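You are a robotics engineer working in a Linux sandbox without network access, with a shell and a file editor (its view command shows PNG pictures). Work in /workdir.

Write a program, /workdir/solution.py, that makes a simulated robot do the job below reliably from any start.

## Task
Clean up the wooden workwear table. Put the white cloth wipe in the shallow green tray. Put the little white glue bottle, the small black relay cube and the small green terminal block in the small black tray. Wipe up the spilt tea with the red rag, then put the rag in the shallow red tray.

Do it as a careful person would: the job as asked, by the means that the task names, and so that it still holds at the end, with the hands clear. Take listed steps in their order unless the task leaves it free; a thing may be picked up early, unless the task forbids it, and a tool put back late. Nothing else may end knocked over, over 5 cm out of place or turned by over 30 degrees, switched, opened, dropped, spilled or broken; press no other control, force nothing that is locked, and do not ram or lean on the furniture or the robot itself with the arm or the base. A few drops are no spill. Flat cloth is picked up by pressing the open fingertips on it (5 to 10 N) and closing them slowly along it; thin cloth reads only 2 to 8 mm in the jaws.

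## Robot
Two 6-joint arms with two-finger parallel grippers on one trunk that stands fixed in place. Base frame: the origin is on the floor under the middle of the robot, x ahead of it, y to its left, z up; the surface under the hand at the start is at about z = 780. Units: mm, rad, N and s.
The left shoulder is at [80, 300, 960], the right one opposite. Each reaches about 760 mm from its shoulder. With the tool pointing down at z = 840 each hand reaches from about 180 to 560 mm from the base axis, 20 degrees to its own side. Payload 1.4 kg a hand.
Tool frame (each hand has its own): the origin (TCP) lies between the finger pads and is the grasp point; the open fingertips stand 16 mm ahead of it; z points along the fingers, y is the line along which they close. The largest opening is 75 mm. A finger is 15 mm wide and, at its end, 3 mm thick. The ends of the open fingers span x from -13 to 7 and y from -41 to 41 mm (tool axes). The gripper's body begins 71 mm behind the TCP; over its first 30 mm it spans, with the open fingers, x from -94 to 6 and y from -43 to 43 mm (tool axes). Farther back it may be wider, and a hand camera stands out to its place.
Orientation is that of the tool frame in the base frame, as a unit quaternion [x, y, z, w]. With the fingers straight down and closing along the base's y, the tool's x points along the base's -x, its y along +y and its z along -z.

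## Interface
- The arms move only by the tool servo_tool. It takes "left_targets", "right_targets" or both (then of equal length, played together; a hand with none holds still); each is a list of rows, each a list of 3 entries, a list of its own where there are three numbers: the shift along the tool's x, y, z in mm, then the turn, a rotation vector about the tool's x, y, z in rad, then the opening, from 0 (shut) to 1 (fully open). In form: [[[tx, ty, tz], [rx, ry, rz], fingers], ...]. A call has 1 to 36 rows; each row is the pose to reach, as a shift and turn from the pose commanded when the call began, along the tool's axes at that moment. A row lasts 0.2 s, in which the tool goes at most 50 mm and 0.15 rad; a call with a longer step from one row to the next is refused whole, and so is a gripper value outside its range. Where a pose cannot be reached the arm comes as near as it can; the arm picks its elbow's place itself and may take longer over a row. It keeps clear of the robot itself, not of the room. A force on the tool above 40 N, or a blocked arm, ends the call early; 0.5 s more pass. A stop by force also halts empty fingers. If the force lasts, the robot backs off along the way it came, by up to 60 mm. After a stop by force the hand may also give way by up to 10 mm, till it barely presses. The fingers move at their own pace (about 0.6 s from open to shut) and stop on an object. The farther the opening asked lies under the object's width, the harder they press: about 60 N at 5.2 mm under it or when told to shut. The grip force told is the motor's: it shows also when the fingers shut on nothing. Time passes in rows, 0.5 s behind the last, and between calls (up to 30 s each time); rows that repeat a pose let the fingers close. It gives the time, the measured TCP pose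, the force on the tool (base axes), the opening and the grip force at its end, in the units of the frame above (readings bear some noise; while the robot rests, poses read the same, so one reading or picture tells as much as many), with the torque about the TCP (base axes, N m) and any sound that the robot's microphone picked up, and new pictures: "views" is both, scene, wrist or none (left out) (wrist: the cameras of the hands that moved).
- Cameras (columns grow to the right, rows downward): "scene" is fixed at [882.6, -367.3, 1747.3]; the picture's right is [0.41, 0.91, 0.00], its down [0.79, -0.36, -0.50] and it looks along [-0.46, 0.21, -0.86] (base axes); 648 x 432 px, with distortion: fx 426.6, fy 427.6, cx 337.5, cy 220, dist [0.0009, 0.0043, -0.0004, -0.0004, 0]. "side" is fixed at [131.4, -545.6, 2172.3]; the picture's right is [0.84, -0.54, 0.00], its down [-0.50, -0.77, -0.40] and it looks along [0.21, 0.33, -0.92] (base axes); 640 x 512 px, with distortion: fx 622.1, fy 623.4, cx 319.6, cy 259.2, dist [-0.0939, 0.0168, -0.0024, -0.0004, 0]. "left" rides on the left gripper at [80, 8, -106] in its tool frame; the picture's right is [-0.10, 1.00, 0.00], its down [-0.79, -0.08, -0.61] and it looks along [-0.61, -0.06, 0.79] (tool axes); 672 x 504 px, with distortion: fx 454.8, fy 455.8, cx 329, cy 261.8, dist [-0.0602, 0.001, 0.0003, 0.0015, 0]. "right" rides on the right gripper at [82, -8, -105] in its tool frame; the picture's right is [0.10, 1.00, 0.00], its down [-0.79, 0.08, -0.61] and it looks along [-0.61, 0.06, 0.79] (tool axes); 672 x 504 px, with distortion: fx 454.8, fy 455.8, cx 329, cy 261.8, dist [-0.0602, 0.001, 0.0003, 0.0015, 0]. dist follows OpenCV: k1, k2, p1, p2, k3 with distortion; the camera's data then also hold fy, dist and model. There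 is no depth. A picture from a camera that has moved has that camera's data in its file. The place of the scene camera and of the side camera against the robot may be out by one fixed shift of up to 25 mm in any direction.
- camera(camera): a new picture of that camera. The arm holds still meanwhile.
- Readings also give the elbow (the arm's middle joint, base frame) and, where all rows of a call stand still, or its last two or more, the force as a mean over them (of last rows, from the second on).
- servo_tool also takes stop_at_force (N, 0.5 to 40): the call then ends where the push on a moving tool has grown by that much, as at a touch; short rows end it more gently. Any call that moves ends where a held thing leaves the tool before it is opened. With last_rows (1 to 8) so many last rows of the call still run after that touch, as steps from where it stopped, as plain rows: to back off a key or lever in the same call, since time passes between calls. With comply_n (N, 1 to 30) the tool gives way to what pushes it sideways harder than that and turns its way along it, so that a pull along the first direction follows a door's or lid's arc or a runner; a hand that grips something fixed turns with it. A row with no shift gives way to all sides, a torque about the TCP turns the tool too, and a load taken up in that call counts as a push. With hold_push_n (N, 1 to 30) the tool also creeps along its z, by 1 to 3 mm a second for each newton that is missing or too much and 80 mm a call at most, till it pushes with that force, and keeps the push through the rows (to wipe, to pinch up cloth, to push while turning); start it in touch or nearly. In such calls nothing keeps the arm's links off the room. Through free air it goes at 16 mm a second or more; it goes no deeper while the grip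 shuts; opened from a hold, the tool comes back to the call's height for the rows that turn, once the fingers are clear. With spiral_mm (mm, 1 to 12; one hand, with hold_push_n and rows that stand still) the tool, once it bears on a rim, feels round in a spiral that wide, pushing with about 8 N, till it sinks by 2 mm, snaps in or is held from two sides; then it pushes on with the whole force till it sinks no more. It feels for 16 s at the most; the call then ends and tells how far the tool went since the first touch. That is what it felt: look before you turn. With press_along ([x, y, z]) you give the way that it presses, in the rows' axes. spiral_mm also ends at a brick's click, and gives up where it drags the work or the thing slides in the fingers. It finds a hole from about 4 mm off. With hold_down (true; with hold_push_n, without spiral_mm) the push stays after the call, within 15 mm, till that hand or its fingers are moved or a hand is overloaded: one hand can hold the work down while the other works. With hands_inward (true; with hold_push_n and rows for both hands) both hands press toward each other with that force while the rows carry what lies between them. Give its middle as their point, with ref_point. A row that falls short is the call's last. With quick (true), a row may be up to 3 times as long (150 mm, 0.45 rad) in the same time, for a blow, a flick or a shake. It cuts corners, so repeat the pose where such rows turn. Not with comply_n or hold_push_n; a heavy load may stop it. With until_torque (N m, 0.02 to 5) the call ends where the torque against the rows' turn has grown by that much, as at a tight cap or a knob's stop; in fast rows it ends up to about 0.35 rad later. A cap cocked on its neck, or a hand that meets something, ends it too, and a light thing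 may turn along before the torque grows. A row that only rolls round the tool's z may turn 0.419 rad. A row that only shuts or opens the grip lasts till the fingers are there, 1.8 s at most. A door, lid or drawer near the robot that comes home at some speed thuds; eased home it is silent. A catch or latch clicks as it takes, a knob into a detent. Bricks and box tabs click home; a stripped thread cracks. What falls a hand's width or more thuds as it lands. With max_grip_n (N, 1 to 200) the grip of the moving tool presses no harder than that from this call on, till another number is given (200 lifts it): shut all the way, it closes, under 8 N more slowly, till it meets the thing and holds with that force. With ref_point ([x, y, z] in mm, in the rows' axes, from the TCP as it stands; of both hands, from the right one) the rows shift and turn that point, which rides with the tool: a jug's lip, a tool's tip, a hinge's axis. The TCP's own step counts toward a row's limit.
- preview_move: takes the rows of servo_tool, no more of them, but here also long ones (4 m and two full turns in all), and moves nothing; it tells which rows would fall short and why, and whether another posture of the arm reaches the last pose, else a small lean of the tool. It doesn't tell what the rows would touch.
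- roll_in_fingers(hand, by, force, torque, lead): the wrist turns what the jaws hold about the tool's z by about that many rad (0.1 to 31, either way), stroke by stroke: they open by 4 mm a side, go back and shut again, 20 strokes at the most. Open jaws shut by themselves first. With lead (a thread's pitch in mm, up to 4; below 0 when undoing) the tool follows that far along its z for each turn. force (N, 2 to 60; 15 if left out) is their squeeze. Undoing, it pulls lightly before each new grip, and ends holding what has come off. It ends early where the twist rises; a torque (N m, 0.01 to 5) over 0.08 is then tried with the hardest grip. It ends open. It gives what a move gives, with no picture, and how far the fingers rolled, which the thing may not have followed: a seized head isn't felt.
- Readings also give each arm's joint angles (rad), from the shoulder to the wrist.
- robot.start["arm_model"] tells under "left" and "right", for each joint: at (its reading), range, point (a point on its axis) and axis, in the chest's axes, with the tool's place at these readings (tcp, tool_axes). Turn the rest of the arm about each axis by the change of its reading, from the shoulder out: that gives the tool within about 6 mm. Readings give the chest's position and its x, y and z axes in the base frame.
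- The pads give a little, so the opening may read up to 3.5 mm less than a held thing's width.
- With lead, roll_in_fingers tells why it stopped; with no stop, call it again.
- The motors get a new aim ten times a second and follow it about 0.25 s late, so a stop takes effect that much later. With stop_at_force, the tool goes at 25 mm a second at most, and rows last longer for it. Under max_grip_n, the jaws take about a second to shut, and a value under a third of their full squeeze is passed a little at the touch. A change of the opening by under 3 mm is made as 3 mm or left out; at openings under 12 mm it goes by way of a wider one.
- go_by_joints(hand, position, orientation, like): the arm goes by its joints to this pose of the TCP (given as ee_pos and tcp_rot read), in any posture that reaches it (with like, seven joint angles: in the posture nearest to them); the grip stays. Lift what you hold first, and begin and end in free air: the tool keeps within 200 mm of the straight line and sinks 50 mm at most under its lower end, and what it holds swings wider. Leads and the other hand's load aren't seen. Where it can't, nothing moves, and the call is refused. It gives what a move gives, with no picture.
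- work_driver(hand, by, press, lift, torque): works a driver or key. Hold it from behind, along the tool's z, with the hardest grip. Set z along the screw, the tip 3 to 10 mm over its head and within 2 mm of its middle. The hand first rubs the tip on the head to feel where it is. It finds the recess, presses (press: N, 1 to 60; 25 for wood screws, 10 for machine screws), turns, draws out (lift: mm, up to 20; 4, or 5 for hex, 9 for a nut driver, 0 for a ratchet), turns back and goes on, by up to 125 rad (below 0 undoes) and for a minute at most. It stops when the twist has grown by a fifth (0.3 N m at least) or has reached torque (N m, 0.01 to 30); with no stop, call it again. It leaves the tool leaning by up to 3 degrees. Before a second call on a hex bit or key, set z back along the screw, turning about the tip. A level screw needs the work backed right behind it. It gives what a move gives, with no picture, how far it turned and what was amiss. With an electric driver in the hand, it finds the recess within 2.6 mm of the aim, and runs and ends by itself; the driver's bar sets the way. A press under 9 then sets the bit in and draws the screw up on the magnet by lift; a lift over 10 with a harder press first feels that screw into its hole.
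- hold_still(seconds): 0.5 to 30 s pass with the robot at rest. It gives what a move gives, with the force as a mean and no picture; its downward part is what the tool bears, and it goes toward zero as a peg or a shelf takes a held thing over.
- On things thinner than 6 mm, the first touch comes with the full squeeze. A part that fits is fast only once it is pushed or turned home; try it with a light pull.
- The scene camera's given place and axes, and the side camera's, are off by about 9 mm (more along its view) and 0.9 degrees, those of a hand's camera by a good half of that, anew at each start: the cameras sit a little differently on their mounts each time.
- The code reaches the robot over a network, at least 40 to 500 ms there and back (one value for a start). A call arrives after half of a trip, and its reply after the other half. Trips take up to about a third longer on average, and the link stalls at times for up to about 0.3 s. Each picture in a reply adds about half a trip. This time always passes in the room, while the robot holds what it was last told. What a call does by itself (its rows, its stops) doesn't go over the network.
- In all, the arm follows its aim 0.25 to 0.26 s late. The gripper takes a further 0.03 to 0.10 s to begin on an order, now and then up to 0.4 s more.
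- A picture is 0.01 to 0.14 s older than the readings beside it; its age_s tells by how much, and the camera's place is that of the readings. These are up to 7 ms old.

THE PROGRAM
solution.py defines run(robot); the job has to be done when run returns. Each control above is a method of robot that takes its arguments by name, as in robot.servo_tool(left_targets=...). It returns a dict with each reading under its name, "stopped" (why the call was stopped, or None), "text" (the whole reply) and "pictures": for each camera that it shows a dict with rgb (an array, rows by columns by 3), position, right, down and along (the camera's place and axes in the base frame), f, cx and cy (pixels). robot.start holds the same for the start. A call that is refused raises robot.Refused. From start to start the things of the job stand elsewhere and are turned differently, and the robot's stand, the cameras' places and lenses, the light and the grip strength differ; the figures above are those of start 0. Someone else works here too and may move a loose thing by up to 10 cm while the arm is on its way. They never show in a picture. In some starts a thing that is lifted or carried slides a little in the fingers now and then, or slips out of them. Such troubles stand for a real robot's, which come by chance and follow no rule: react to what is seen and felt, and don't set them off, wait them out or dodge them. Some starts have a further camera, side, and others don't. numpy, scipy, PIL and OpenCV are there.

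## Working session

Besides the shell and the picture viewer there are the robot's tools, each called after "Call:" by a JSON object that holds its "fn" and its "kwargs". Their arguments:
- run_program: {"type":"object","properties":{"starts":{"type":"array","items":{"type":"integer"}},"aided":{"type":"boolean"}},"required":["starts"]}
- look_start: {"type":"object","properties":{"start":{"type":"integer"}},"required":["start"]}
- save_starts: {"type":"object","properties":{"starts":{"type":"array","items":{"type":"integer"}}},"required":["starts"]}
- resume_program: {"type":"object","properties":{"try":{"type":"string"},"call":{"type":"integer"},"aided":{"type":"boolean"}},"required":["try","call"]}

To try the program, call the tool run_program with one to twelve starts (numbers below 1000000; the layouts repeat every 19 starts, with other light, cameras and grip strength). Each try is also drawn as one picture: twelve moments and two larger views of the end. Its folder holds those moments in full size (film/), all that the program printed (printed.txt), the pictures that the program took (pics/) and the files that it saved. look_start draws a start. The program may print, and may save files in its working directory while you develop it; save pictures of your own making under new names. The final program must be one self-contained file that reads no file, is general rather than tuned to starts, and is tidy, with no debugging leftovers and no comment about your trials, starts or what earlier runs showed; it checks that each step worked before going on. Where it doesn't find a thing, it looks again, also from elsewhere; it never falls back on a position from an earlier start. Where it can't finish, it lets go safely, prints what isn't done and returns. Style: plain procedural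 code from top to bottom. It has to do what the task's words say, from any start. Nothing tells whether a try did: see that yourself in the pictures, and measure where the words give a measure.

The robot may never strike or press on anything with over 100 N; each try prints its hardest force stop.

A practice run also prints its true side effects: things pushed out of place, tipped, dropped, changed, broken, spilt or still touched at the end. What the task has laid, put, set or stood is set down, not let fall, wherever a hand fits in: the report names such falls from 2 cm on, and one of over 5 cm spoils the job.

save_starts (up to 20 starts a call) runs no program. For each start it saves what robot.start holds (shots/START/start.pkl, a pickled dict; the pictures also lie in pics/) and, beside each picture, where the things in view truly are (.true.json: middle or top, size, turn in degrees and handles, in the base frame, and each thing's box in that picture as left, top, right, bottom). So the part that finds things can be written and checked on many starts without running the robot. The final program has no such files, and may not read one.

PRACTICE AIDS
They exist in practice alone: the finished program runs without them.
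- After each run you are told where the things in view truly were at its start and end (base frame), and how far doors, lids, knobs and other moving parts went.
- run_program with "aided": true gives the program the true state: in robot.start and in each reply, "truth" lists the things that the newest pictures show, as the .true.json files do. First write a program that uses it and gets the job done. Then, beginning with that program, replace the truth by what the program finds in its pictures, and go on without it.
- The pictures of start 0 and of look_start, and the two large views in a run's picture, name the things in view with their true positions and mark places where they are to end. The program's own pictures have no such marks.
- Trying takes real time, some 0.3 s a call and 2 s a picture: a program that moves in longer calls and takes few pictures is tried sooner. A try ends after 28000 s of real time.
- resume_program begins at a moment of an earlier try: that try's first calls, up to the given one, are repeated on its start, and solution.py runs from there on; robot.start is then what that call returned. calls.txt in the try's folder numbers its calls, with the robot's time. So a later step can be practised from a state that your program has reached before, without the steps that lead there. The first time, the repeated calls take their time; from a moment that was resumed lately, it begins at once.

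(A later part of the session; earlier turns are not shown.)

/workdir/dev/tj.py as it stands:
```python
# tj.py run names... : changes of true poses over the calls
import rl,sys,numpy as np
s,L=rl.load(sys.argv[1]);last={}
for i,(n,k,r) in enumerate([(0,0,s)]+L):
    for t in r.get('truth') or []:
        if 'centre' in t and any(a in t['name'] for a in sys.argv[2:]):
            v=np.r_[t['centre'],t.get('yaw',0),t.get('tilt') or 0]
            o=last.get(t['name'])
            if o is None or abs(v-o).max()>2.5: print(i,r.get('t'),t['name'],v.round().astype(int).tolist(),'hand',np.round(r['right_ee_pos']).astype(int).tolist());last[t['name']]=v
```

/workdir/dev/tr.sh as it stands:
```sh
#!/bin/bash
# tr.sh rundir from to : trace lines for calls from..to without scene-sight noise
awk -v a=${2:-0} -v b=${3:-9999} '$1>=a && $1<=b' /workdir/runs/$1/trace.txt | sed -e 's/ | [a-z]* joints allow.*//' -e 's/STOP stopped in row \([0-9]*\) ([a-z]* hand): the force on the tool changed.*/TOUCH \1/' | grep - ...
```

View /workdir/runs/009_start9/film.png

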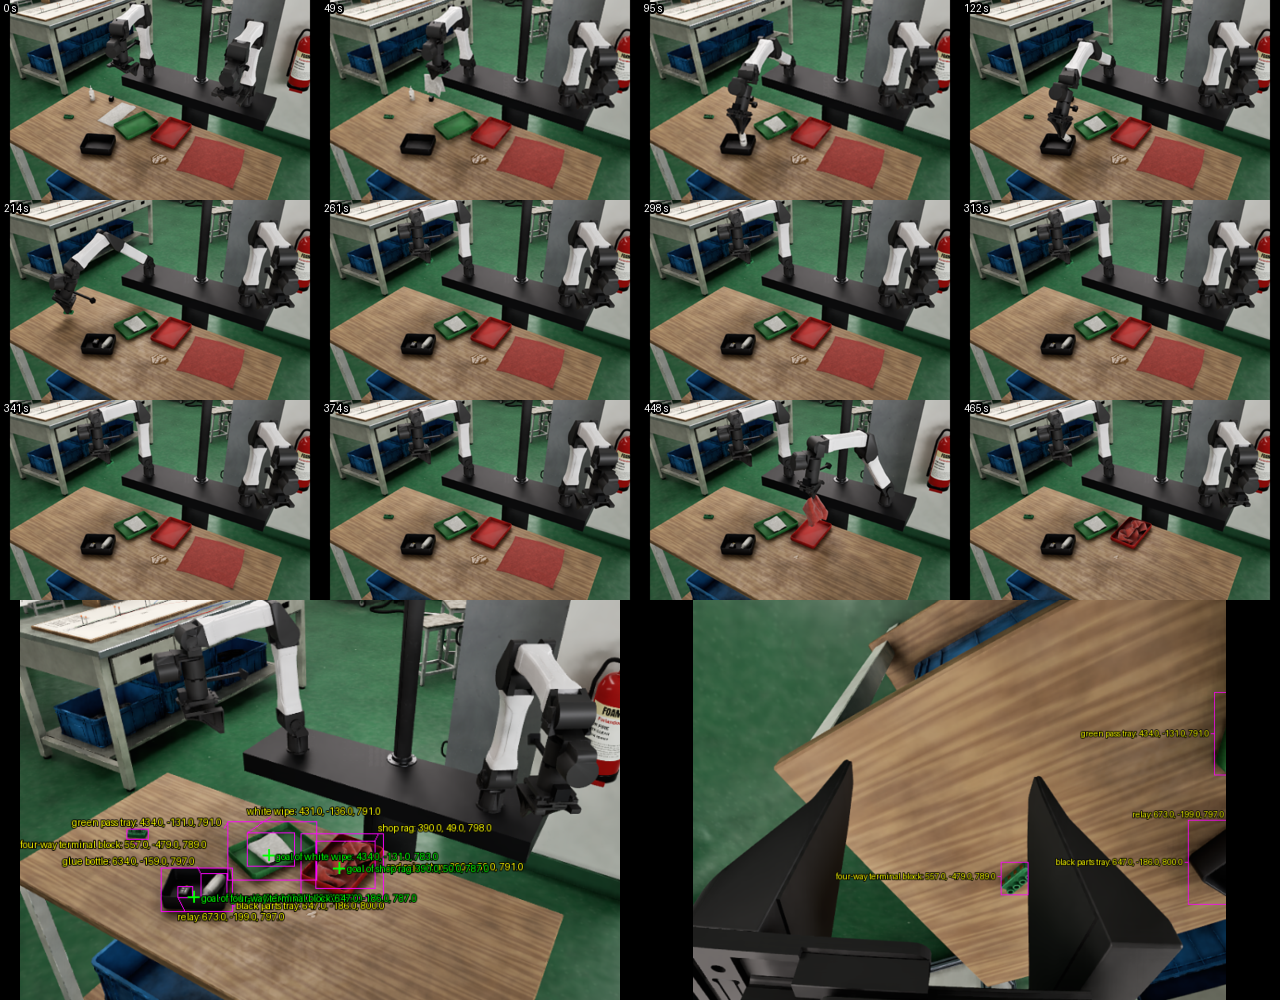

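```bash
cd /workdir/dev; ./tr.sh 009_start9 31 80 190
```

```text
 31 66.7 sight_rigid <view side> green tray -> <seen <green tray [ 434.6 -129.3 780. ] yaw 160 (0, 0)> score 0.84>
 31 66.7 -> (True, [])
 31 66.7 put_part glue bottle 0 
 31 66.7 survey (black tray, green tray, red tray, glue bottle, relay, terminal block) 
 32 66.7 sight_rigid <view scene> black tray -> <seen <black tray [ 649.5 -184.9 780. ] yaw 115 (0, 0)> score 0.78>
 32 66.7 sight_rigid <view scene> green tray -> <seen <green tray [ 435.6 -129.6 780. ] yaw 160 (0, 0)> score 0.81>
 32 66.7 sight_rigid <view scene> red tray -> <seen <red tray [389.9 51.5 780. ] yaw -0 (0, 0)> score 0.68>
 32 66.7 sight_rigid <view scene> glue bottle -> <seen <glue bottle [ 355.6 -498.5 780. ] yaw -5 (0, 0)> score 0.76>
 32 66.7 sight_rigid <view scene> relay -> <seen <relay [ 318. -387.9 780. ] yaw 123 (0, 0)> score 0.81>
 32 66.7 sight_rigid <view scene> terminal block -> <seen <terminal block [ 558.2 -476.2 780. ] yaw 113 (0, 0)> score 1.10>
 32 66.7 locate right glue bottle 
 32 66.7 look_at right [ 358.1 -502.2 780. ] 330 
 32 66.7 travel right [ 304.2 -465.6 971.3] R[-34.1 -0. 0. ] 
 33 70.0 . r n3 d[-50.8 1.9 39.3] o75 => [ 299.3 -463.1 975.4] R[-33.3 4.1 0.9] F[-5.4 3.5 -3.7] g74.8/0.1 
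 34 70.0 sight_rigid <view right> glue bottle -> <seen <glue bottle [ 359.5 -500.5 780. ] yaw 12 (0, 0)> score 0.77>
 34 70.0 note <glue bottle [ 359.5 -500.5 780. ] yaw 12 (0, 0)> 
 34 70.0 -> <glue bottle [ 359.5 -500.5 780. ] yaw 12 (0, 0)>
 34 70.0 take_part <glue bottle [ 359.5 -500.5 780. ] yaw 12 (0, 0)> 
 34 70.0 plan_grasp <glue bottle [ 359.5 -500.5 780. ] yaw 12 (0, 0)> -> <point=[ 357. -497.7 824.8] heading=-48.8 pitch=40.0 width=28.0>
 34 70.0 travel right [ 331.6 -468.6 870.7] R[-48.8 40. 0. ] 
 35 73.7 . r n8 d[-22.7 11.5 104.7] o75 => [ 333.7 -472. 872.9] R[-47.5 43.4 1.3] F[-1.7 0.2 0.7] g74.8/0.1 
 35 73.7 settle right [ 331.6 -468.6 870.7] R[-48.8 40. 0. ] 8 
 35 73.7 -> 4.0
 35 73.7 check_place <glue bottle [ 359.5 -500.5 780. ] yaw 12 (0, 0)> <point=[ 357. -497.7 824.8] heading=-48.8 pitch=40.0 width=28.0> 
 36 73.7 sight_again <view right> <glue bottle [ 359.5 -500.5 780. ] yaw 12 (0, 0)> -> (<seen <glue bottle [ 360. -499.9 780. ] yaw 10 (0, 0)> score 0.55>, 0.8)
 36 73.7 note <glue bottle [ 360. -499.9 780. ] yaw 10 (0, 0)> 
 36 73.7 -> <glue bottle [ 360. -499.9 780. ] yaw 10 (0, 0)>
 36 73.7 settle right [ 348.1 -486.4 841.6] R[-48.8 40. 0. ] 5 step=10
 37 75.7 . r n4 d[-0.6 0.3 29. ] o75 => [ 346.1 -483.1 850.7] R[-48.1 43.5 1.2] F[-4.2 2.3 1.4] g74.8/0.1 
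 37 75.7 -> 3.9
 37 75.7 check_place <glue bottle [ 360. -499.9 780. ] yaw 10 (0, 0)> <point=[ 357.5 -497. 824.8] heading=-48.8 pitch=40.0 width=28.0> 
 38 75.7 sight_again <view right> <glue bottle [ 360. -499.9 780. ] yaw 10 (0, 0)> -> (<seen <glue bottle [ 360.8 -502.7 780. ] yaw 9 (0, 0)> score 0.37>, 0.8)
 38 75.7 note <glue bottle [ 360.8 -502.7 780. ] yaw 9 (0, 0)> 
 38 75.7 -> <glue bottle [ 360.8 -502.7 780. ] yaw 9 (0, 0)>
 38 75.7 settle right [ 358.3 -499.9 824.8] R[-48.8 40. 0. ] 3 step=6
 39 78.3 . r n7 d[-5.4 -2.6 24.2] o75 => [ 357.4 -501.4 836.4] R[-48.7 43.7 1.5] F[-4.1 2.7 2. ] g74.8/0.0 
 39 78.3 -> 1.8
 40 80.3 . r n5 d[0 0 0] o34 => [ 359.1 -502.3 837.5] R[-48.8 44.2 2. ] F[-1. 0.7 0.4] g33.7/0.1 
 41 81.8 . r n2 d[0 0 0] o0 => [ 359.1 -502.3 837.5] R[-48.8 44.2 2. ] F[-0.2 0.7 -0.2] g27.0/16.4 max_grip_n=20
 41 81.8 rise right 869.8 step=12
 42 84.5 . r n4 d[-30.9 1.1 -31.7] o0 => [ 359.5 -500.7 876.3] R[-48.4 43.5 1.6] F[-3. 0.8 -0.1] g12.7/16.1 STOP stopped in row 4 (right hand): the held thing left the tool; the commanded po
 42 84.5 !! the hand was stopped (stopped in row 4 (right hand): the held thing left the tool; the commanded pose is now the measured one)
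 42 84.5 !! the hand was stopped (stopped in row 4 (right hand): the held thing left the tool; the commanded pose is now the measured one)
 42 84.5 !! the hand was stopped (stopped in row 4 (right hand): the held thing left the tool; the commanded pose is now the measured one)
 42 84.5 recover right 
 42 84.5 rise right 920 step=15
 43 86.2 . r n5 d[-38.3 1.1 -40.4] o0 => [ 357.2 -500.5 924.2] R[-48.2 42.6 1.3] F[ 1.2 -0.5 -2.2] g12.7/16.5 
 43 86.2 put_part glue bottle 1 
 43 86.2 find right black tray 
 43 86.2 park right 
 43 86.2 travel right [ 256.6 -437.7 1005. ] R[-35. -0. 0.] 
 44 88.6 . r n8 d[ 21. -29.9 -146.1] o0 => [ 256.4 -436.8 1022.9] R[-33.4 5.1 -0.2] F[-1.7 0.1 -1.9] g12.7/15.9 
 44 88.6 survey (black tray) doubt=0
 45 88.6 sight_rigid <view scene> black tray -> <seen <black tray [ 649.7 -184.7 780. ] yaw 115 (0, 0)> score 0.79>
 45 88.6 note <black tray [ 649.7 -184.7 780. ] yaw 115 (0, 0)> 
 45 88.6 -> <black tray [ 649.7 -184.7 780. ] yaw 115 (0, 0)>
 45 88.6 set_part 
 45 88.6 survey (black tray) 
 46 88.6 sight_rigid <view scene> black tray -> <seen <black tray [ 649.3 -185. 780. ] yaw 115 (0, 0)> score 0.78>
 46 88.6 travel right [ 650.5 -147.5 893.5] R[11.1 40. -0. ] 
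 47 94.7 . r n20 d[-158.9 458.8 130.7] o0 => [ 649.3 -146.8 912. ] R[12.4 43.9 1. ] F[-9.5 -2.7 -2.1] g12.7/17.2 
 47 94.7 settle right [ 650.5 -147.5 883.5] R[11.1 40. -0. ] 4 
 48 95.7 . r n1 d[10.7 -1.1 12.6] o0 => [ 653.2 -146.4 899.2] R[12.2 44.3 1.1] F[-8.3 -2.4 -0.4] g12.7/17.7 
 48 95.7 -> 3.4
 48 95.7 survey (black tray) 
 49 95.7 sight_rigid <view scene> black tray -> <seen <black tray [ 652.3 -182.6 780. ] yaw 114 (0, 0)> score 0.80>
 49 95.7 check_place <black tray [ 649.7 -184.7 780. ] yaw 115 (0, 0)> <point=[ 650.5 -147.5 827.5]> 
 50 95.7 sight_again <view right> <black tray [ 649.7 -184.7 780. ] yaw 115 (0, 0)> -> (<seen <black tray [ 660.5 -184.5 780. ] yaw 115 (0, 0)> score 0.20>, 0.8)
 50 95.7 note <black tray [ 660.5 -184.5 780. ] yaw 115 (0, 0)> 
 50 95.7 -> <black tray [ 660.5 -184.5 780. ] yaw 115 (0, 0)>
 50 95.7 settle right [ 661.4 -147.2 874.5] R[11.1 40. -0. ] 2.5 step=8
 51 97.8 . r n2 d[ 3.3 -2.8 14.5] o0 => [ 660.3 -147.1 885.4] R[12.4 44. 0.3] F[-13.6 -3.7 -1.3] g12.7/17.2 
 51 97.8 -> 1.2
 51 97.8 touch_down right [ 661.4 -147.2 827.5] R[11.1 40. -0. ] 
 52 100.0 . r n5 d[24.2 -0.5 26.6] o0 => [ 679.2 -142.4 883.6] R[12.2 49.4 0.5] F[2.8 0.9 5. ] g12.0/18.4 
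 53 101.4 . r n2 d[ 5.3 -0. 4.6] o0 => [ 683.9 -142. 884.4] R[11.9 51.1 0.7] F[8.4 2.7 6.6] g12.0/18.1 
 54 102.5 . r n2 d[ 5.4 -0.1 4.4] o0 => [ 688.1 -140.1 884.2] R[12.1 52.6 0.7] F[4.4 1.5 7.3] g11.9/17.9 
 55 103.7 . r n2 d[ 5.6 -0.1 4.3] o0 => [ 691.3 -139.2 884. ] R[11.9 54. 0.9] F[4.2 0.6 7.2] g11.9/17.4 
 55 103.7 -> (44.5, 55.5)
 55 103.7 !! it meets something above the tray's floor
 55 103.7 !! it meets something above the tray's floor
 55 103.7 recover right 
 55 103.7 rise right 920 step=15
 56 105.2 . r n4 d[-38.8 0.4 -28.2] o0 => [ 667.3 -145.6 876.3] R[12.5 44.2 0.1] F[-10.2 -3.2 -0.7] g11.9/17.0 
 57 107.2 . r n6 d[-56.6 1.1 -22.6] o0 => [ 685.6 -141. 903.4] R[12.2 50.5 0.6] F[ 0.5 0.6 -2.6] g11.9/17.6 
 58 108.3 . r n2 d[-25.9 0.7 -13.6] o0 => [ 693.1 -138.7 935.7] R[12. 54.7 0.8] F[ 4.8 1.1 -0.9] g11.9/17.3 
 58 108.3 put_part glue bottle 2 
 58 108.3 find right black tray 
 58 108.3 park right 
 58 108.3 travel right [ 256.6 -437.7 1005. ] R[-35. -0. 0.] 
 59 113.4 . r n21 d[ 216.5 -195.5 -448.8] o0 => [ 259.7 -441.2 1015.3] R[-33.3 5.2 1.5] F[ 5.7 -3.2 2.7] g11.8/17.3 
 59 113.4 survey (black tray) doubt=0
 60 113.4 sight_rigid <view scene> black tray -> <seen <black tray [ 650.2 -184.2 780. ] yaw 115 (0, 0)> score 0.83>
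 60 113.4 note <black tray [ 650.2 -184.2 780. ] yaw 115 (0, 0)> 
 60 113.4 -> <black tray [ 650.2 -184.2 780. ] yaw 115 (0, 0)>
 60 113.4 set_part 
 60 113.4 survey (black tray) 
 61 113.4 sight_rigid <view scene> black tray -> <seen <black tray [ 650.1 -184.2 780. ] yaw 115 (0, 0)> score 0.80>
 61 113.4 travel right [ 651.1 -147. 893.5] R[11.1 40. 0. ] 
 62 119.6 . r n20 d[-154.7 457.4 136.6] o0 => [ 645.2 -146.2 909. ] R[12.3 43.8 0.7] F[-12.9 -3.5 -1.8] g11.8/17.1 
 62 119.6 settle right [ 651.1 -147. 883.5] R[11.1 40. 0. ] 4 
 63 120.5 . r n1 d[ 5.3 -2.2 13.6] o0 => [ 654.9 -145. 898.7] R[12.3 44.5 0.6] F[6.6 2. 0.4] g11.8/17.1 
 64 121.5 . r n1 d[ 5.2 -1.2 -0.6] o0 => [ 650.7 -146.3 891.1] R[12.3 43.4 0.6] F[5.1 1.7 0.6] g11.8/17.0 
 64 121.5 -> 2.4
 64 121.5 survey (black tray) 
 65 121.5 sight_rigid <view scene> black tray -> <seen <black tray [ 657.7 -178.2 780. ] yaw 111 (0, 0)> score 0.81>
 65 121.5 check_place <black tray [ 650.2 -184.2 780. ] yaw 115 (0, 0)> <point=[ 651.1 -147. 827.5]> 
 66 121.5 sight_again <view right> <black tray [ 650.2 -184.2 780. ] yaw 115 (0, 0)> -> (<seen <black tray [ 661.4 -184.3 780. ] yaw 115 (0, 0)> score 0.16>, 0.7)
 66 121.5 note <black tray [ 661.4 -184.3 780. ] yaw 115 (0, 0)> 
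 66 121.5 -> <black tray [ 661.4 -184.3 780. ] yaw 115 (0, 0)>
 66 121.5 settle right [ 662.6 -147.1 874.5] R[11.1 40. 0. ] 2.5 step=8
 67 123.5 . r n2 d[-5.2 -3.4 11.2] o0 => [ 662.8 -146.7 890.6] R[12.8 44.4 0.2] F[-12.3 -2.9 -1.3] g11.8/17.3 
 67 123.5 -> 2.1
 67 123.5 touch_down right [ 662.6 -147.1 827.5] R[11.1 40. 0. ] 
 68 126.0 . r n6 d[29. -0.5 29.2] o0 => [ 673. -144.8 870.3] R[12.6 47.3 0.4] F[-1.1 0.9 3.8] g11.6/24.3 
 69 127.2 . r n2 d[ 5.1 -0. 4.7] o0 => [ 675.8 -143.6 868.7] R[12.5 48.3 0.4] F[2.3 0.4 3.2] g11.6/23.3 
 70 128.3 . r n2 d[ 5.2 -0. 4.7] o0 => [ 678. -143.5 866.3] R[12.7 49. 0.4] F[-0.7 0.5 4.6] g11.5/23.8 
 71 129.5 . r n2 d[ 5.3 -0. 4.6] o0 => [ 673.6 -144.7 853.8] R[12.6 48.1 0.4] F[-1.9 -0.5 2.3] g11.2/22.2 
 72 130.6 . r n2 d[ 5.2 -0. 4.7] o0 => [ 672.5 -144.9 848.2] R[12.7 47.6 0.3] F[-2.6 -0.3 6. ] g11.1/21.3 
 73 131.8 . r n2 d[ 5.2 -0. 4.7] o0 => [ 675.3 -144. 847.9] R[12.6 48.6 0.5] F[ 0. -0.3 6.8] g11.1/20.9 
 74 132.9 . r n2 d[ 5.3 -0. 4.6] o0 => [ 679. -143. 847.6] R[12.5 50. 0.6] F[-0.5 0.8 7.3] g11.1/20.6 
 75 134.1 . r n2 d[ 5.4 -0. 4.5] o0 => [ 681.9 -142.3 847.4] R[12.4 51.1 0.7] F[-0.8 0.2 7.7] g11.1/20.5 
 75 134.1 -> (7.9, 46.9)
 75 134.1 note <glue bottle [ 688.9 -140.8 784. ] yaw 101 (0, 0)> 
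 75 134.1 TRUTH before let_go glue bottle [651.0, -153.0, 815.0] yaw 105.0 tilt 66 z [782.0, 847.0]
 75 134.1 TRUTH before let_go black parts tray [658.0, -183.0, 800.0] yaw -67.0 tilt 0 z [780.0, 820.0]
 75 134.1 TRUTH before let_go relay [315.0, -392.0, 793.0] yaw -161.0 tilt 0 z [780.0, 806.0]
 75 134.1 TRUTH before let_go four-way terminal block [557.0, -478.0, 789.0] yaw -66.0 tilt 0 z [780.0, 798.0]
 75 134.1 let_go right 46.9 
 76 135.2 . r n2 d[-38.8 0.4 -31.4] o0 => [ 666. -148. 855.8] R[12.6 44.9 0.4] F[-13.8 -3. 0. ] g10.9/20.3 
 77 137.0 . r n5 d[0 0 0] o21 => [ 664.7 -148.3 851.7] R[12.6 44. 0.4] F[-8.3 -1.1 -0.6] g20.9/0.1 
 77 137.0 rise right 910.4 step=10
 78 139.5 . r n9 d[-49.1 0.3 -50.9] o21 => [ 666.1 -147.7 922. ] R[12.6 44.2 0.3] F[-7. -2. -3.6] g20.9/0.0 
 78 139.5 in_black_tray glue bottle 
 78 139.5 look_at right [ 661.4 -184.3 795. ] 300 
 78 139.5 travel right [ 558.2 -204.2 931.7] R[10.9 20. 0. ] 
 79 141.3 . r n5 d[ 69.2 -31. -97.8] o75 => [ 557.8 -201.4 931.8] R[12.5 22.7 0.3] F[-3.1 -1. -2.3] g75.0/0.0 
 80 141.3 sight_rigid <view right> black tray -> <seen <black tray [ 651.4 -182.5 780. ] yaw 117 (0, 0)> score 0.85>
 80 141.3 note <black tray [ 651.4 -182.5 780. ] yaw 117 (0, 0)> 
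 80 141.3 note <glue bottle [ 623. -157.6 784. ] yaw 8 (0, 90)> 
 80 141.3 put_part relay 0 
 80 141.3 survey (black tray, green tray, red tray, relay, terminal block) 
```

```bash
cd /workdir/dev; ./tr.sh 009_start9 111 180 190; python3 tj.py 009_start9 bottle relay block black
```

```text
111 191.7 sight_rigid <view right> black tray -> <seen <black tray [ 645.5 -180.9 780. ] yaw 118 (0, 0)> score 0.88>
111 191.7 note <black tray [ 645.5 -180.9 780. ] yaw 118 (0, 0)> 
111 191.7 put_part terminal block 0 
111 191.7 survey (black tray, green tray, red tray, terminal block) 
112 191.7 sight_rigid <view scene> black tray -> <seen <black tray [ 647.1 -183.7 780. ] yaw 118 (0, 0)> score 0.80>
112 191.7 sight_rigid <view scene> green tray -> <seen <green tray [ 436.5 -128.9 780. ] yaw 160 (0, 0)> score 0.78>
112 191.7 sight_rigid <view scene> red tray -> <seen <red tray [390.3 51.6 780. ] yaw -0 (0, 0)> score 0.66>
112 191.7 sight_rigid <view scene> terminal block -> <seen <terminal block [ 558.2 -476.3 780. ] yaw 113 (0, 0)> score 1.10>
112 191.7 locate right terminal block 
112 191.7 look_at right [ 558.5 -476. 780. ] 290 
112 191.7 travel right [ 488.8 -451.4 924.8] R[-19.5 10. 0. ] 
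113 195.7 . r n10 d[ 105.9 -231.6 -48. ] o75 => [ 490.1 -450.4 934.8] R[-18. 14.3 0.5] F[ 8. -1.3 0.9] g74.6/0.1 
114 195.7 sight_rigid <view right> terminal block -> <seen <terminal block [ 561. -486.4 780. ] yaw 115 (0, 0)> score 0.79>
114 195.7 note <terminal block [ 561. -486.4 780. ] yaw 115 (0, 0)> 
114 195.7 -> <terminal block [ 561. -486.4 780. ] yaw 115 (0, 0)>
114 195.7 take_part <terminal block [ 561. -486.4 780. ] yaw 115 (0, 0)> 
114 195.7 plan_grasp <terminal block [ 561. -486.4 780. ] yaw 115 (0, 0)> -> <point=[ 558.8 -481.7 798.5] heading=295.3 pitch=30.0 width=22.0>
114 195.7 travel right [ 545.9 -454.6 850.5] R[-64.7 30. 0. ] 
115 202.4 . r n10 d[-34.8 12.5 83.7] o75 => [ 542.1 -455.4 871.3] R[-64.7 32.7 3.6] F[-9. 0.8 -0.2] g74.6/0.0 
115 202.4 settle right [ 545.9 -454.6 850.5] R[-64.7 30. 0. ] 8 
115 202.4 -> 5.9
115 202.4 check_place <terminal block [ 561. -486.4 780. ] yaw 115 (0, 0)> <point=[ 558.8 -481.7 798.5] heading=295.3 pitch=30.0 width=22.0> 
116 202.4 sight_again <view right> <terminal block [ 561. -486.4 780. ] yaw 115 (0, 0)> -> (<seen <terminal block [ 557.5 -481.3 780. ] yaw 114 (0, 0)> score 1.10>, 0.8)
116 202.4 note <terminal block [ 557.5 -481.3 780. ] yaw 114 (0, 0)> 
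116 202.4 -> <terminal block [ 557.5 -481.3 780. ] yaw 114 (0, 0)>
116 202.4 settle right [ 550.6 -466.7 817.5] R[-64.7 30. 0. ] 5 step=10
117 204.9 . r n6 d[12.6 0. 45.2] o75 => [ 552.1 -464. 827.2] R[-65.2 32.7 3.6] F[-6.2 1.7 0.7] g74.6/0.0 
117 204.9 -> 3.1
117 204.9 check_place <terminal block [ 557.5 -481.3 780. ] yaw 114 (0, 0)> <point=[ 555.3 -476.6 798.5] heading=295.3 pitch=30.0 width=22.0> 
118 204.9 sight_again <view right> <terminal block [ 557.5 -481.3 780. ] yaw 114 (0, 0)> -> (<seen <terminal block [ 556.5 -483.7 780. ] yaw 113 (0, 0)> score 1.12>, 0.8)
118 204.9 note <terminal block [ 556.5 -483.7 780. ] yaw 113 (0, 0)> 
118 204.9 -> <terminal block [ 556.5 -483.7 780. ] yaw 113 (0, 0)>
118 204.9 settle right [ 554.3 -478.9 798.5] R[-64.7 30. 0. ] 3 step=6
119 207.5 . r n7 d[-0.1 -5.9 26.3] o75 => [ 551.7 -479.7 804.6] R[-65.1 32.7 2.9] F[-6.4 1.8 0.6] g74.6/0.1 
119 207.5 -> 2.7
120 210.6 . r n5 d[0 0 0] o28 => [ 554. -479.9 805. ] R[-64.8 32.6 3.3] F[-5.6 1.1 1.3] g27.6/0.0 
121 212.0 . r n2 d[0 0 0] o0 => [ 555. -479.8 805.5] R[-64.9 32.8 3.5] F[-5.6 1.1 0.9] g21.3/28.0 max_grip_n=30
121 212.0 rise right 843.5 step=12
122 213.6 . r n4 d[-24. 2.3 -37.2] o0 => [ 551. -479.6 835. ] R[-64. 31.7 1.9] F[ 8.2 -0.5 -2. ] g21.3/27.3 
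122 213.6 set_part 
122 213.6 survey (black tray) 
123 213.6 sight_rigid <view scene> black tray -> <seen <black tray [ 646.5 -184.3 780. ] yaw 118 (0, 0)> score 0.83>
123 213.6 travel right [ 635.8 -194.8 866.7] R[-18.5 30. 0. ] 
124 217.8 . r n12 d[ 166.3 205.8 -140.5] o0 => [ 639.7 -196.9 887.8] R[-19.1 35.3 2.9] F[6.8 2.3 1.1] g21.3/27.2 
124 217.8 settle right [ 635.8 -194.8 856.7] R[-18.5 30. 0. ] 4 
125 218.7 . r n1 d[17.9 -0.2 17.7] o0 => [ 635.1 -196. 866. ] R[-17.9 33.6 2.1] F[8.2 1.9 2.1] g21.3/27.8 
125 218.7 -> 2.0
125 218.7 survey (black tray) 
126 218.7 sight_rigid <view scene> black tray -> <seen <black tray [ 649. -181.9 780. ] yaw 119 (0, 0)> score 0.72>
126 218.7 check_place <black tray [ 645.5 -180.9 780. ] yaw 118 (0, 0)> <point=[ 635.8 -194.8 800.7]> 
127 218.7 sight_again <view right> <black tray [ 645.5 -180.9 780. ] yaw 118 (0, 0)> -> (<seen <black tray [ 651.7 -183.5 780. ] yaw 116 (0, 0)> score 0.48>, 0.7)
127 218.7 note <black tray [ 651.7 -183.5 780. ] yaw 116 (0, 0)> 
127 218.7 -> <black tray [ 651.7 -183.5 780. ] yaw 116 (0, 0)>
127 218.7 settle right [ 641.6 -197.1 847.7] R[-18.5 30. 0. ] 2.5 step=8
128 220.8 . r n2 d[ 2.3 0.4 15.4] o0 => [ 637.4 -194.5 844.7] R[-17.5 32.6 2. ] F[-8. -1.3 -0.7] g21.3/28.1 
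129 222.0 . r n2 d[-7.9 -1.1 -3.5] o0 => [ 644.3 -196.7 854.3] R[-18.1 33.5 2.6] F[-9.3 -1.9 -0.6] g21.3/27.4 
130 222.9 . r n1 d[ 3.3 -1.3 0.6] o0 => [ 639. -197.9 839.7] R[-17.6 32.3 1.8] F[8.2 2.3 0.3] g21.3/27.8 
131 224.1 . r n2 d[-8.4 1.8 -9. ] o0 => [ 639.8 -197.8 846.7] R[-17.8 32.6 2. ] F[-7.4 -1.2 -2.8] g21.3/27.5 
131 224.1 -> 3.2
131 224.1 touch_down right [ 641.6 -197.1 800.7] R[-18.5 30. 0. ] 
132 225.6 . r n4 d[15.8 0.2 27.7] o0 => [ 651.5 -195. 839.1] R[-18.7 35.5 3.7] F[6.6 2.3 3.7] g21.3/26.8 
133 226.8 . r n2 d[ 4.1 -0.4 5.7] o0 => [ 651.8 -195.7 838.5] R[-19. 36. 4.2] F[-4.5 -1.6 4.9] g21.3/27.3 
134 227.9 . r n2 d[ 4.1 -0.4 5.6] o0 => [ 655.1 -194.4 839. ] R[-19.1 36.9 4.6] F[6.1 1.6 6. ] g21.3/27.1 
135 229.1 . r n2 d[ 4.2 -0.4 5.6] o0 => [ 659.6 -193.6 839.1] R[-19.8 38. 5.5] F[6.4 1.2 7.8] g21.3/27.3 
135 229.1 -> (34.2, 45.2)
135 229.1 !! it meets something above the tray's floor
135 229.1 !! it meets something above the tray's floor
135 229.1 recover right 
135 229.1 rise right 909.9 step=15
136 231.4 . r n7 d[-46.2 5.7 -58.8] o0 => [ 647.3 -197.1 869.5] R[-18.6 35. 3.6] F[ 3.7 0.2 -0.4] g21.3/27.7 
137 232.9 . r n4 d[-34.2 9.2 -30. ] o0 => [ 660.9 -192.8 916.9] R[-20.7 39.9 7.3] F[10.2 2.2 1.9] g21.3/27.3 
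137 232.9 put_part terminal block 1 
137 232.9 find right black tray 
137 232.9 park right 
137 232.9 travel right [ 256.6 -437.7 1005. ] R[-35. -0. 0.] 
138 237.6 . r n19 d[ 164.5 -335.9 -303.4] o0 => [ 257.6 -437.2 1008.4] R[-33.4 5. 0.8] F[ 3.3 -3.4 2.9] g21.3/28.1 
138 237.6 survey (black tray) doubt=0
139 237.6 sight_rigid <view scene> black tray -> <seen <black tray [ 647.6 -183.4 780. ] yaw 118 (0, 0)> score 0.80>
139 237.6 note <black tray [ 647.6 -183.4 780. ] yaw 118 (0, 0)> 
139 237.6 -> <black tray [ 647.6 -183.4 780. ] yaw 118 (0, 0)>
139 237.6 set_part 
139 237.6 survey (black tray) 
140 237.6 sight_rigid <view scene> black tray -> <seen <black tray [ 647.2 -183.9 780. ] yaw 118 (0, 0)> score 0.82>
140 237.6 travel right [ 637.8 -197.3 866.7] R[-18.8 30. 0. ] 
141 243.4 . r n18 d[-172.4 407.5 158.9] o0 => [ 635.3 -198. 876.4] R[-18.8 33.5 3.3] F[-11.2 -2.7 -1.9] g21.3/27.6 
141 243.4 settle right [ 637.8 -197.3 856.7] R[-18.8 30. 0. ] 4 
142 244.5 . r n1 d[ 6.8 0.7 14.2] o0 => [ 638.1 -198. 862.3] R[-18.4 33.4 2. ] F[-14.7 -4.4 -2. ] g21.3/27.5 
142 244.5 -> 1.1
142 244.5 survey (black tray) 
143 244.5 sight_rigid <view scene> black tray -> <seen <black tray [ 660.7 -173.2 780. ] yaw 118 (0, 0)> score 0.63>
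143 244.5 check_place <black tray [ 647.6 -183.4 780. ] yaw 118 (0, 0)> <point=[ 637.8 -197.3 800.7]> 
144 244.5 sight_again <view right> <black tray [ 647.6 -183.4 780. ] yaw 118 (0, 0)> -> (<seen <black tray [ 652. -183.1 780. ] yaw 118 (0, 0)> score 0.48>, 0.8)
144 244.5 note <black tray [ 652. -183.1 780. ] yaw 118 (0, 0)> 
144 244.5 -> <black tray [ 652. -183.1 780. ] yaw 118 (0, 0)>
144 244.5 settle right [ 642.3 -197. 847.7] R[-18.8 30. 0. ] 2.5 step=8
145 246.6 . r n2 d[ 3.9 1.8 12.6] o0 => [ 641.5 -197.5 848.7] R[-18.3 33. 2. ] F[-8.6 -1.9 -0.7] g21.3/27.3 
145 246.6 -> 1.0
145 246.6 touch_down right [ 642.3 -197. 800.7] R[-18.8 30. 0. ] 
146 248.3 . r n5 d[19.1 -0.4 30.5] o0 => [ 657.2 -194.2 837.6] R[-19.8 36.8 4.7] F[9.2 1.9 7.1] g21.3/27.9 
147 249.5 . r n2 d[ 4.2 -0.5 5.6] o0 => [ 658.1 -193.4 837.1] R[-19.8 37.3 4.6] F[7.2 1.5 8.4] g21.3/27.1 
148 250.6 . r n2 d[ 4.2 -0.5 5.6] o0 => [ 662.6 -192.7 837.3] R[-20.3 38.5 5.8] F[6.8 1.9 8.6] g21.3/27.3 
149 251.8 . r n2 d[ 4.4 -0.6 5.4] o0 => [ 664.7 -192.1 836.9] R[-20.7 39.1 6.1] F[6.3 0.7 9.7] g21.3/27.0 
149 251.8 -> (34.2, 45.2)
149 251.8 !! it meets something above the tray's floor
149 251.8 !! it meets something above the tray's floor
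149 251.8 recover right 
149 251.8 rise right 909.9 step=15
150 253.9 . r n7 d[-47.3 6.2 -57.9] o0 => [ 646.5 -196.7 850.3] R[-18.3 34. 2.4] F[11.7 2.7 -0.5] g21.3/27.4 
151 256.0 . r n6 d[-47.6 11.8 -41.7] o0 => [ 664.7 -192.2 912.4] R[-21.7 40.6 7.9] F[16.4 3.5 1.2] g21.3/26.8 
151 256.0 put_part terminal block 2 
151 256.0 find right black tray 
151 256.0 park right 
151 256.0 travel right [ 256.6 -437.7 1005. ] R[-35. -0. 0.] 
152 260.6 . r n19 d[ 157.1 -340. -308.9] o0 => [ 259.2 -438.3 1007.7] R[-33.6 5.2 1.3] F[ 3.4 -2.7 2. ] g21.3/27.3 
152 260.6 survey (black tray) doubt=0
153 260.6 sight_rigid <view scene> black tray -> <seen <black tray [ 648.3 -183.1 780. ] yaw 118 (0, 0)> score 0.79>
153 260.6 note <black tray [ 648.3 -183.1 780. ] yaw 118 (0, 0)> 
153 260.6 -> <black tray [ 648.3 -183.1 780. ] yaw 118 (0, 0)>
153 260.6 set_part 
153 260.6 survey (black tray) 
154 260.6 sight_rigid <view scene> black tray -> <seen <black tray [ 647.8 -183.7 780. ] yaw 118 (0, 0)> score 0.79>
154 260.6 travel right [ 643.8 -194.2 866.7] R[-18.8 30. 0. ] 
155 266.4 . r n18 d[-171.9 412.4 165. ] o0 => [ 637.9 -189.1 869. ] R[-17.9 32.9 2.7] F[-16.3 -4.4 -1.9] g21.3/27.6 
155 266.4 settle right [ 643.8 -194.2 856.7] R[-18.8 30. 0. ] 4 
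156 267.4 . r n1 d[-0.5 -3.6 12.4] o0 => [ 645.5 -191.3 863.2] R[-18.3 33.6 2.8] F[3. 0.8 1. ] g21.3/27.4 
156 267.4 -> 4.0
156 267.4 survey (black tray) 
157 267.4 sight_rigid <view scene> black tray -> <seen <black tray [ 657.1 -176.5 780. ] yaw 118 (0, 0)> score 0.72>
157 267.4 check_place <black tray [ 648.3 -183.1 780. ] yaw 118 (0, 0)> <point=[ 643.8 -194.2 800.7]> 
158 267.4 sight_again <view right> <black tray [ 648.3 -183.1 780. ] yaw 118 (0, 0)> -> (<seen <black tray [ 658.1 -186.8 780. ] yaw 118 (0, 0)> score 0.45>, 0.7)
158 267.4 note <black tray [ 658.1 -186.8 780. ] yaw 118 (0, 0)> 
158 267.4 -> <black tray [ 658.1 -186.8 780. ] yaw 118 (0, 0)>
158 267.4 settle right [ 653.8 -197.9 847.7] R[-18.8 30. 0. ] 2.5 step=8
159 269.6 . r n3 d[ 0.6 -4.6 18.7] o0 => [ 653. -200. 846.6] R[-19. 34.3 2.9] F[-10.3 -1.6 -0.9] g21.3/27.1 
159 269.6 -> 2.2
159 269.6 touch_down right [ 653.8 -197.9 800.7] R[-18.8 30. 0. ] 
160 271.4 . r n5 d[20.6 0.7 30.3] o0 => [ 663.3 -197.9 839.2] R[-19.8 36.3 4.2] F[-5.8 -0.4 7. ] g21.3/27.5 
161 272.5 . r n2 d[ 4.1 -0.4 5.6] o0 => [ 670.9 -196.5 839.8] R[-20.5 37.9 5.4] F[4.8 2.5 7.4] g21.3/27.1 
162 273.7 . r n2 d[ 4.3 -0.5 5.5] o0 => [ 673.1 -195.6 839.4] R[-20.9 38.5 5.9] F[2.9 0.6 9.1] g21.3/27.1 
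163 274.8 . r n2 d[ 4.4 -0.6 5.5] o0 => [ 677.1 -194.8 839.1] R[-21.2 39.5 6.4] F[ 4.8 1.3 11. ] g21.3/27.4 
163 274.8 -> (39.0, 50.0)
163 274.8 !! it meets something above the tray's floor
163 274.8 !! it meets something above the tray's floor
163 274.8 recover right 
163 274.8 rise right 914.7 step=15
164 277.0 . r n7 d[-47.7 6.5 -57.5] o0 => [ 659.3 -199.6 850.3] R[-19.6 35.9 3.7] F[-4.1 -0.4 -1.8] g21.3/27.7 
165 279.1 . r n6 d[-49.7 13.2 -42. ] o0 => [ 676.5 -196.1 917.4] R[-22.9 42.8 9.6] F[8.7 1.6 0.7] g21.3/27.8 
165 279.1 put_part terminal block 3 
165 279.1 find right black tray 
165 279.1 park right 
165 279.1 travel right [ 256.6 -437.7 1005. ] R[-35. -0. 0.] 
166 283.7 . r n19 d[ 155.7 -336.6 -323.5] o0 => [ 259.7 -436.7 1001.6] R[-33.4 4.6 0.8] F[ 3.1 -0.4 2.6] g21.3/27.4 
166 283.7 survey (black tray) doubt=0
167 283.7 sight_rigid <view scene> black tray -> <seen <black tray [ 649.7 -183.3 780. ] yaw 119 (0, 0)> score 0.78>
167 283.7 note <black tray [ 649.7 -183.3 780. ] yaw 119 (0, 0)> 
167 283.7 -> <black tray [ 649.7 -183.3 780. ] yaw 119 (0, 0)>
167 283.7 set_part 
167 283.7 survey (black tray) 
168 283.7 sight_rigid <view scene> black tray -> <seen <black tray [ 649.1 -184. 780. ] yaw 118 (0, 0)> score 0.78>
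168 283.7 travel right [ 627.9 -202.6 866.7] R[41.2 30. -0. ] 
169 289.5 . r n18 d[-167.1 396.1 154.6] o0 => [ 625.9 -204.2 870.7] R[43.7 33.5 -3. ] F[-5.9 -1.2 1.3] g21.3/27.3 
169 289.5 settle right [ 627.9 -202.6 856.7] R[41.2 30. -0. ] 4 
170 290.5 . r n1 d[ 6. 0.5 13.6] o0 => [ 626.6 -202.9 855.1] R[44.2 33.2 -2. ] F[ 0.1 -0.2 0.9] g21.3/27.4 
170 290.5 -> 1.4
170 290.5 survey (black tray) 
171 290.5 sight_rigid <view scene> black tray -> <seen <black tray [ 664.3 -169.2 780. ] yaw 121 (0, 0)> score 0.77>
171 290.5 note <black tray [ 664.3 -169.2 780. ] yaw 121 (0, 0)> 
171 290.5 !! the black tray has moved
171 290.5 !! the black tray has moved
171 290.5 recover right 
171 290.5 rise right 920 step=15
172 292.9 . r n6 d[-35.2 -1.9 -53.8] o0 => [ 625.5 -202.7 905.5] R[44.3 33.6 -1.9] F[-0.6 0.8 -1.6] g21.3/27.2 
172 292.9 put_part terminal block 4 
172 292.9 find right black tray 
172 292.9 park right 
172 292.9 travel right [ 256.6 -437.7 1005. ] R[-35. -0. 0.] 
173 297.3 . r n18 d[ 301.7 78.5 -322.4] o0 => [ 260. -438.9 1005.1] R[-32.3 4.8 1.2] F[ 3.9 -1.9 1. ] g21.3/27.3 
173 297.3 survey (black tray) doubt=0
174 297.3 sight_rigid <view scene> black tray -> <seen <black tray [ 649.6 -183.5 780. ] yaw 118 (0, 0)> score 0.78>
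174 297.3 note <black tray [ 649.6 -183.5 780. ] yaw 118 (0, 0)> 
174 297.3 -> <black tray [ 649.6 -183.5 780. ] yaw 118 (0, 0)>
174 297.3 set_part 
174 297.3 survey (black tray) 
175 297.3 sight_rigid <view scene> black tray -> <seen <black tray [ 649.7 -183.4 780. ] yaw 118 (0, 0)> score 0.78>
175 297.3 travel right [ 627.7 -202.7 866.7] R[41.2 30. 0. ] 
176 303.2 . r n18 d[-172. 393.1 161.9] o0 => [ 629.2 -208.5 869.2] R[43.1 33.4 -2.9] F[-7. -0.3 0.2] g21.1/25.9 
176 303.2 settle right [ 627.7 -202.7 856.7] R[41.2 30. 0. ] 4 
177 304.1 . r n1 d[ 4.8 5.9 12.3] o0 => [ 628.1 -204.2 857.8] R[44.1 33.4 -2.3] F[9.1 0.3 1.5] g21.1/26.5 
177 304.1 -> 1.8
177 304.1 survey (black tray) 
178 304.1 sight_rigid <view scene> black tray -> <seen <black tray [ 664.3 -168.3 780. ] yaw 122 (0, 0)> score 0.77>
178 304.1 note <black tray [ 664.3 -168.3 780. ] yaw 122 (0, 0)> 
178 304.1 !! the black tray has moved
178 304.1 !! the black tray has moved
178 304.1 recover right 
178 304.1 rise right 920 step=15
179 306.6 . r n6 d[-33.9 -2.1 -51.4] o0 => [ 624.3 -204.2 898.9] R[44.1 33.1 -1.9] F[10.3 0.9 0.2] g21.1/26.5 
180 307.7 . r n2 d[-13.5 -3.2 -15.6] o0 => [ 628.7 -204.1 923.7] R[45. 35.6 -4.1] F[-2.1 0.6 -2.9] g21.1/27.0 
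180 307.7 put_part terminal block 5 
180 307.7 find right black tray 
180 307.7 park right 
180 307.7 travel right [ 256.6 -437.7 1005. ] R[-35. -0. 0.] 
0 0.0 glue bottle [363, -492, 827, 47, 0] hand [315, -238, 1012]
0 0.0 black parts tray [647, -187, 800, -65, 0] hand [315, -238, 1012]
0 0.0 relay [315, -392, 793, -161, 0] hand [315, -238, 1012]
0 0.0 four-way terminal block [557, -478, 789, -66, 0] hand [315, -238, 1012]
42 84.5 glue bottle [360, -490, 828, 44, 1] hand [360, -501, 876]
43 86.2 glue bottle [357, -488, 875, 44, 2] hand [357, -500, 924]
44 88.6 glue bottle [237, -413, 995, 58, 38] hand [256, -437, 1023]
47 94.7 glue bottle [646, -153, 861, 104, 0] hand [649, -147, 912]
48 95.7 glue bottle [650, -152, 849, 104, 0] hand [653, -146, 899]
51 97.8 glue bottle [656, -153, 835, 104, 1] hand [660, -147, 885]
52 100.0 glue bottle [671, -149, 833, 104, 11] hand [679, -142, 884]
52 100.0 black parts tray [648, -186, 803, -65, 3] hand [679, -142, 884]
53 101.4 glue bottle [674, -148, 834, 105, 14] hand [684, -142, 884]
53 101.4 black parts tray [649, -186, 805, -65, 6] hand [684, -142, 884]
54 102.5 glue bottle [677, -147, 835, 106, 18] hand [688, -140, 884]
54 102.5 black parts tray [651, -185, 808, -65, 9] hand [688, -140, 884]
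55 103.7 glue bottle [680, -147, 835, 106, 21] hand [691, -139, 884]
55 103.7 black parts tray [652, -185, 810, -65, 12] hand [691, -139, 884]
56 105.2 glue bottle [646, -156, 830, 106, 33] hand [667, -146, 876]
56 105.2 black parts tray [648, -186, 800, -65, 0] hand [667, -146, 876]
57 107.2 glue bottle [669, -150, 851, 107, 27] hand [686, -141, 903]
58 108.3 glue bottle [680, -147, 881, 107, 23] hand [693, -139, 936]
59 113.4 glue bottle [232, -410, 1002, 59, 71] hand [260, -441, 1015]
62 119.6 glue bottle [625, -157, 863, 106, 33] hand [645, -146, 909]
63 120.5 glue bottle [634, -155, 852, 106, 33] hand [655, -145, 899]
64 121.5 glue bottle [629, -156, 845, 106, 34] hand [651, -146, 891]
67 123.5 glue bottle [642, -155, 844, 107, 33] hand [663, -147, 891]
68 126.0 glue bottle [649, -154, 827, 107, 42] hand [673, -145, 870]
69 127.2 glue bottle [651, -154, 826, 107, 45] hand [676, -144, 869]
71 129.5 glue bottle [643, -156, 818, 107, 61] hand [674, -145, 854]
72 130.6 glue bottle [640, -156, 815, 106, 65] hand [672, -145, 848]
73 131.8 glue bottle [644, -155, 815, 106, 65] hand [675, -144, 848]
73 131.8 black parts tray [651, -185, 800, -66, 0] hand [675, -144, 848]
74 132.9 glue bottle [648, -154, 815, 106, 66] hand [679, -143, 848]
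74 132.9 black parts tray [655, -184, 800, -66, 0] hand [679, -143, 848]
75 134.1 glue bottle [651, -153, 815, 105, 66] hand [682, -142, 847]
75 134.1 black parts tray [658, -183, 800, -67, 0] hand [682, -142, 847]
76 135.2 glue bottle [632, -158, 825, 104, 71] hand [666, -148, 856]
76 135.2 black parts tray [644, -186, 800, -62, 0] hand [666, -148, 856]
77 137.0 glue bottle [632, -159, 797, 98, 90] hand [665, -148, 852]
91 164.4 relay [315, -392, 793, -150, 1] hand [308, -406, 812]
92 166.2 relay [310, -389, 838, -150, 2] hand [304, -403, 856]
94 171.5 relay [639, -210, 845, -154, 5] hand [646, -208, 885]
95 172.4 relay [649, -207, 852, -154, 3] hand [646, -205, 878]
96 173.4 relay [641, -208, 827, -154, 5] hand [639, -206, 853]
97 174.3 relay [648, -206, 842, -154, 4] hand [646, -204, 870]
100 176.4 relay [646, -205, 833, -154, 4] hand [644, -203, 860]
101 178.2 relay [650, -203, 804, -154, 3] hand [647, -201, 830]
102 179.3 relay [652, -203, 801, -154, 3] hand [648, -201, 827]
103 180.5 relay [654, -202, 798, -154, 2] hand [650, -200, 823]
104 181.6 relay [658, -202, 797, -154, 1] hand [654, -200, 823]
105 182.8 relay [662, -201, 797, -154, 0] hand [658, -199, 822]
107 185.1 relay [650, -202, 802, -154, 3] hand [646, -201, 828]
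108 187.6 relay [646, -205, 797, -161, 0] hand [647, -201, 830]
122 213.6 four-way terminal block [553, -476, 817, -65, 2] hand [551, -480, 835]
124 217.8 four-way terminal block [641, -202, 867, -19, 1] hand [640, -197, 888]
125 218.7 four-way terminal block [636, -201, 846, -19, 1] hand [635, -196, 866]
128 220.8 four-way terminal block [638, -199, 826, -18, 1] hand [637, -194, 845]
129 222.0 four-way terminal block [645, -201, 835, -19, 0] hand [644, -197, 854]
130 222.9 four-way terminal block [639, -203, 820, -19, 1] hand [639, -198, 840]
131 224.1 four-way terminal block [640, -202, 827, -19, 1] hand [640, -198, 847]
132 225.6 four-way terminal block [653, -200, 820, -19, 2] hand [652, -195, 839]
134 227.9 relay [649, -204, 797, -161, 1] hand [655, -194, 839]
134 227.9 four-way terminal block [657, -200, 820, -19, 3] hand [655, -194, 839]
135 229.1 relay [654, -203, 797, -161, 1] hand [660, -194, 839]
135 229.1 four-way terminal block [662, -199, 821, -19, 5] hand [660, -194, 839]
136 231.4 relay [650, -204, 797, -160, 0] hand [647, -197, 870]
136 231.4 four-way terminal block [648, -202, 848, -18, 1] hand [647, -197, 870]
137 232.9 four-way terminal block [663, -199, 894, -19, 7] hand [661, -193, 917]
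138 237.6 four-way terminal block [259, -426, 997, -35, 29] hand [258, -437, 1008]
141 243.4 four-way terminal block [637, -204, 857, -19, 1] hand [635, -198, 876]
142 244.5 four-way terminal block [640, -205, 844, -19, 1] hand [638, -198, 862]
145 246.6 four-way terminal block [643, -205, 830, -19, 1] hand [642, -198, 849]
146 248.3 relay [666, -202, 797, -160, 1] hand [657, -194, 838]
146 248.3 four-way terminal block [659, -201, 819, -19, 4] hand [657, -194, 838]
148 250.6 relay [672, -200, 797, -160, 1] hand [663, -193, 837]
148 250.6 four-way terminal block [666, -200, 820, -19, 6] hand [663, -193, 837]
150 253.9 relay [665, -201, 797, -159, 0] hand [646, -197, 850]
150 253.9 four-way terminal block [647, -203, 829, -19, 0] hand [646, -197, 850]
151 256.0 four-way terminal block [667, -198, 889, -19, 8] hand [665, -192, 912]
152 260.6 four-way terminal block [261, -427, 997, -35, 29] hand [259, -438, 1008]
155 266.4 four-way terminal block [637, -196, 845, -18, 1] hand [638, -189, 869]
156 267.4 four-way terminal block [645, -196, 841, -19, 1] hand [646, -191, 863]
159 269.6 four-way terminal block [653, -205, 825, -19, 1] hand [653, -200, 847]
160 271.4 relay [669, -200, 797, -159, 1] hand [663, -198, 839]
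160 271.4 four-way terminal block [664, -203, 820, -19, 4] hand [663, -198, 839]
161 272.5 relay [677, -199, 797, -159, 1] hand [671, -196, 840]
161 272.5 four-way terminal block [672, -201, 820, -19, 6] hand [671, -196, 840]
162 273.7 relay [680, -198, 797, -159, 1] hand [673, -196, 839]
162 273.7 four-way terminal block [675, -201, 820, -19, 6] hand [673, -196, 839]
163 274.8 black parts tray [647, -186, 800, -62, 0] hand [677, -195, 839]
163 274.8 relay [684, -198, 797, -159, 1] hand [677, -195, 839]
163 274.8 four-way terminal block [679, -200, 820, -19, 8] hand [677, -195, 839]
164 277.0 relay [673, -199, 797, -157, 0] hand [659, -200, 850]
164 277.0 four-way terminal block [660, -204, 826, -19, 3] hand [659, -200, 850]
165 279.1 four-way terminal block [680, -200, 890, -19, 11] hand [676, -196, 917]
166 283.7 four-way terminal block [261, -424, 988, -35, 29] hand [260, -437, 1002]
169 289.5 four-way terminal block [626, -206, 848, 40, 0] hand [626, -204, 871]
170 290.5 four-way terminal block [626, -204, 833, 41, 1] hand [627, -203, 855]
172 292.9 four-way terminal block [624, -203, 881, 41, 1] hand [626, -203, 906]
173 297.3 four-way terminal block [261, -426, 991, -34, 29] hand [260, -439, 1005]
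176 303.2 four-way terminal block [629, -209, 844, 40, 1] hand [629, -208, 869]
177 304.1 four-way terminal block [627, -206, 832, 41, 2] hand [628, -204, 858]
179 306.6 four-way terminal block [622, -206, 872, 41, 2] hand [624, -204, 899]
180 307.7 four-way terminal block [629, -205, 897, 41, 3] hand [629, -204, 924]
181 312.1 four-way terminal block [262, -427, 987, -33, 27] hand [261, -440, 1003]
184 317.9 four-way terminal block [628, -207, 846, 40, 4] hand [627, -206, 872]
185 318.9 four-way terminal block [627, -206, 830, 41, 3] hand [626, -204, 855]
187 321.3 four-way terminal block [625, -205, 874, 41, 3] hand [627, -204, 902]
188 322.5 four-way terminal block [627, -204, 895, 41, 5] hand [628, -204, 924]
189 326.8 four-way terminal block [259, -426, 985, -34, 25] hand [259, -439, 1002]
192 332.6 four-way terminal block [627, -208, 846, 40, 3] hand [626, -207, 871]
193 333.6 four-way terminal block [626, -205, 830, 41, 3] hand [626, -204, 855]
195 336.1 four-way terminal block [625, -204, 878, 41, 3] hand [626, -203, 906]
196 340.4 four-way terminal block [260, -426, 988, -34, 26] hand [260, -440, 1004]
199 346.8 four-way terminal block [629, -210, 842, 40, 4] hand [628, -209, 869]
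200 347.7 four-way terminal block [627, -204, 831, 40, 4] hand [627, -203, 858]
202 350.2 four-way terminal block [625, -203, 885, 41, 5] hand [627, -203, 913]
203 355.9 four-way terminal block [559, -473, 833, -63, 4] hand [556, -475, 858]
204 358.1 four-way terminal block [561, -479, 791, -65, 5] hand [558, -482, 816]
209 365.1 four-way terminal block [559, -478, 789, -65, 0] hand [555, -481, 815]
```

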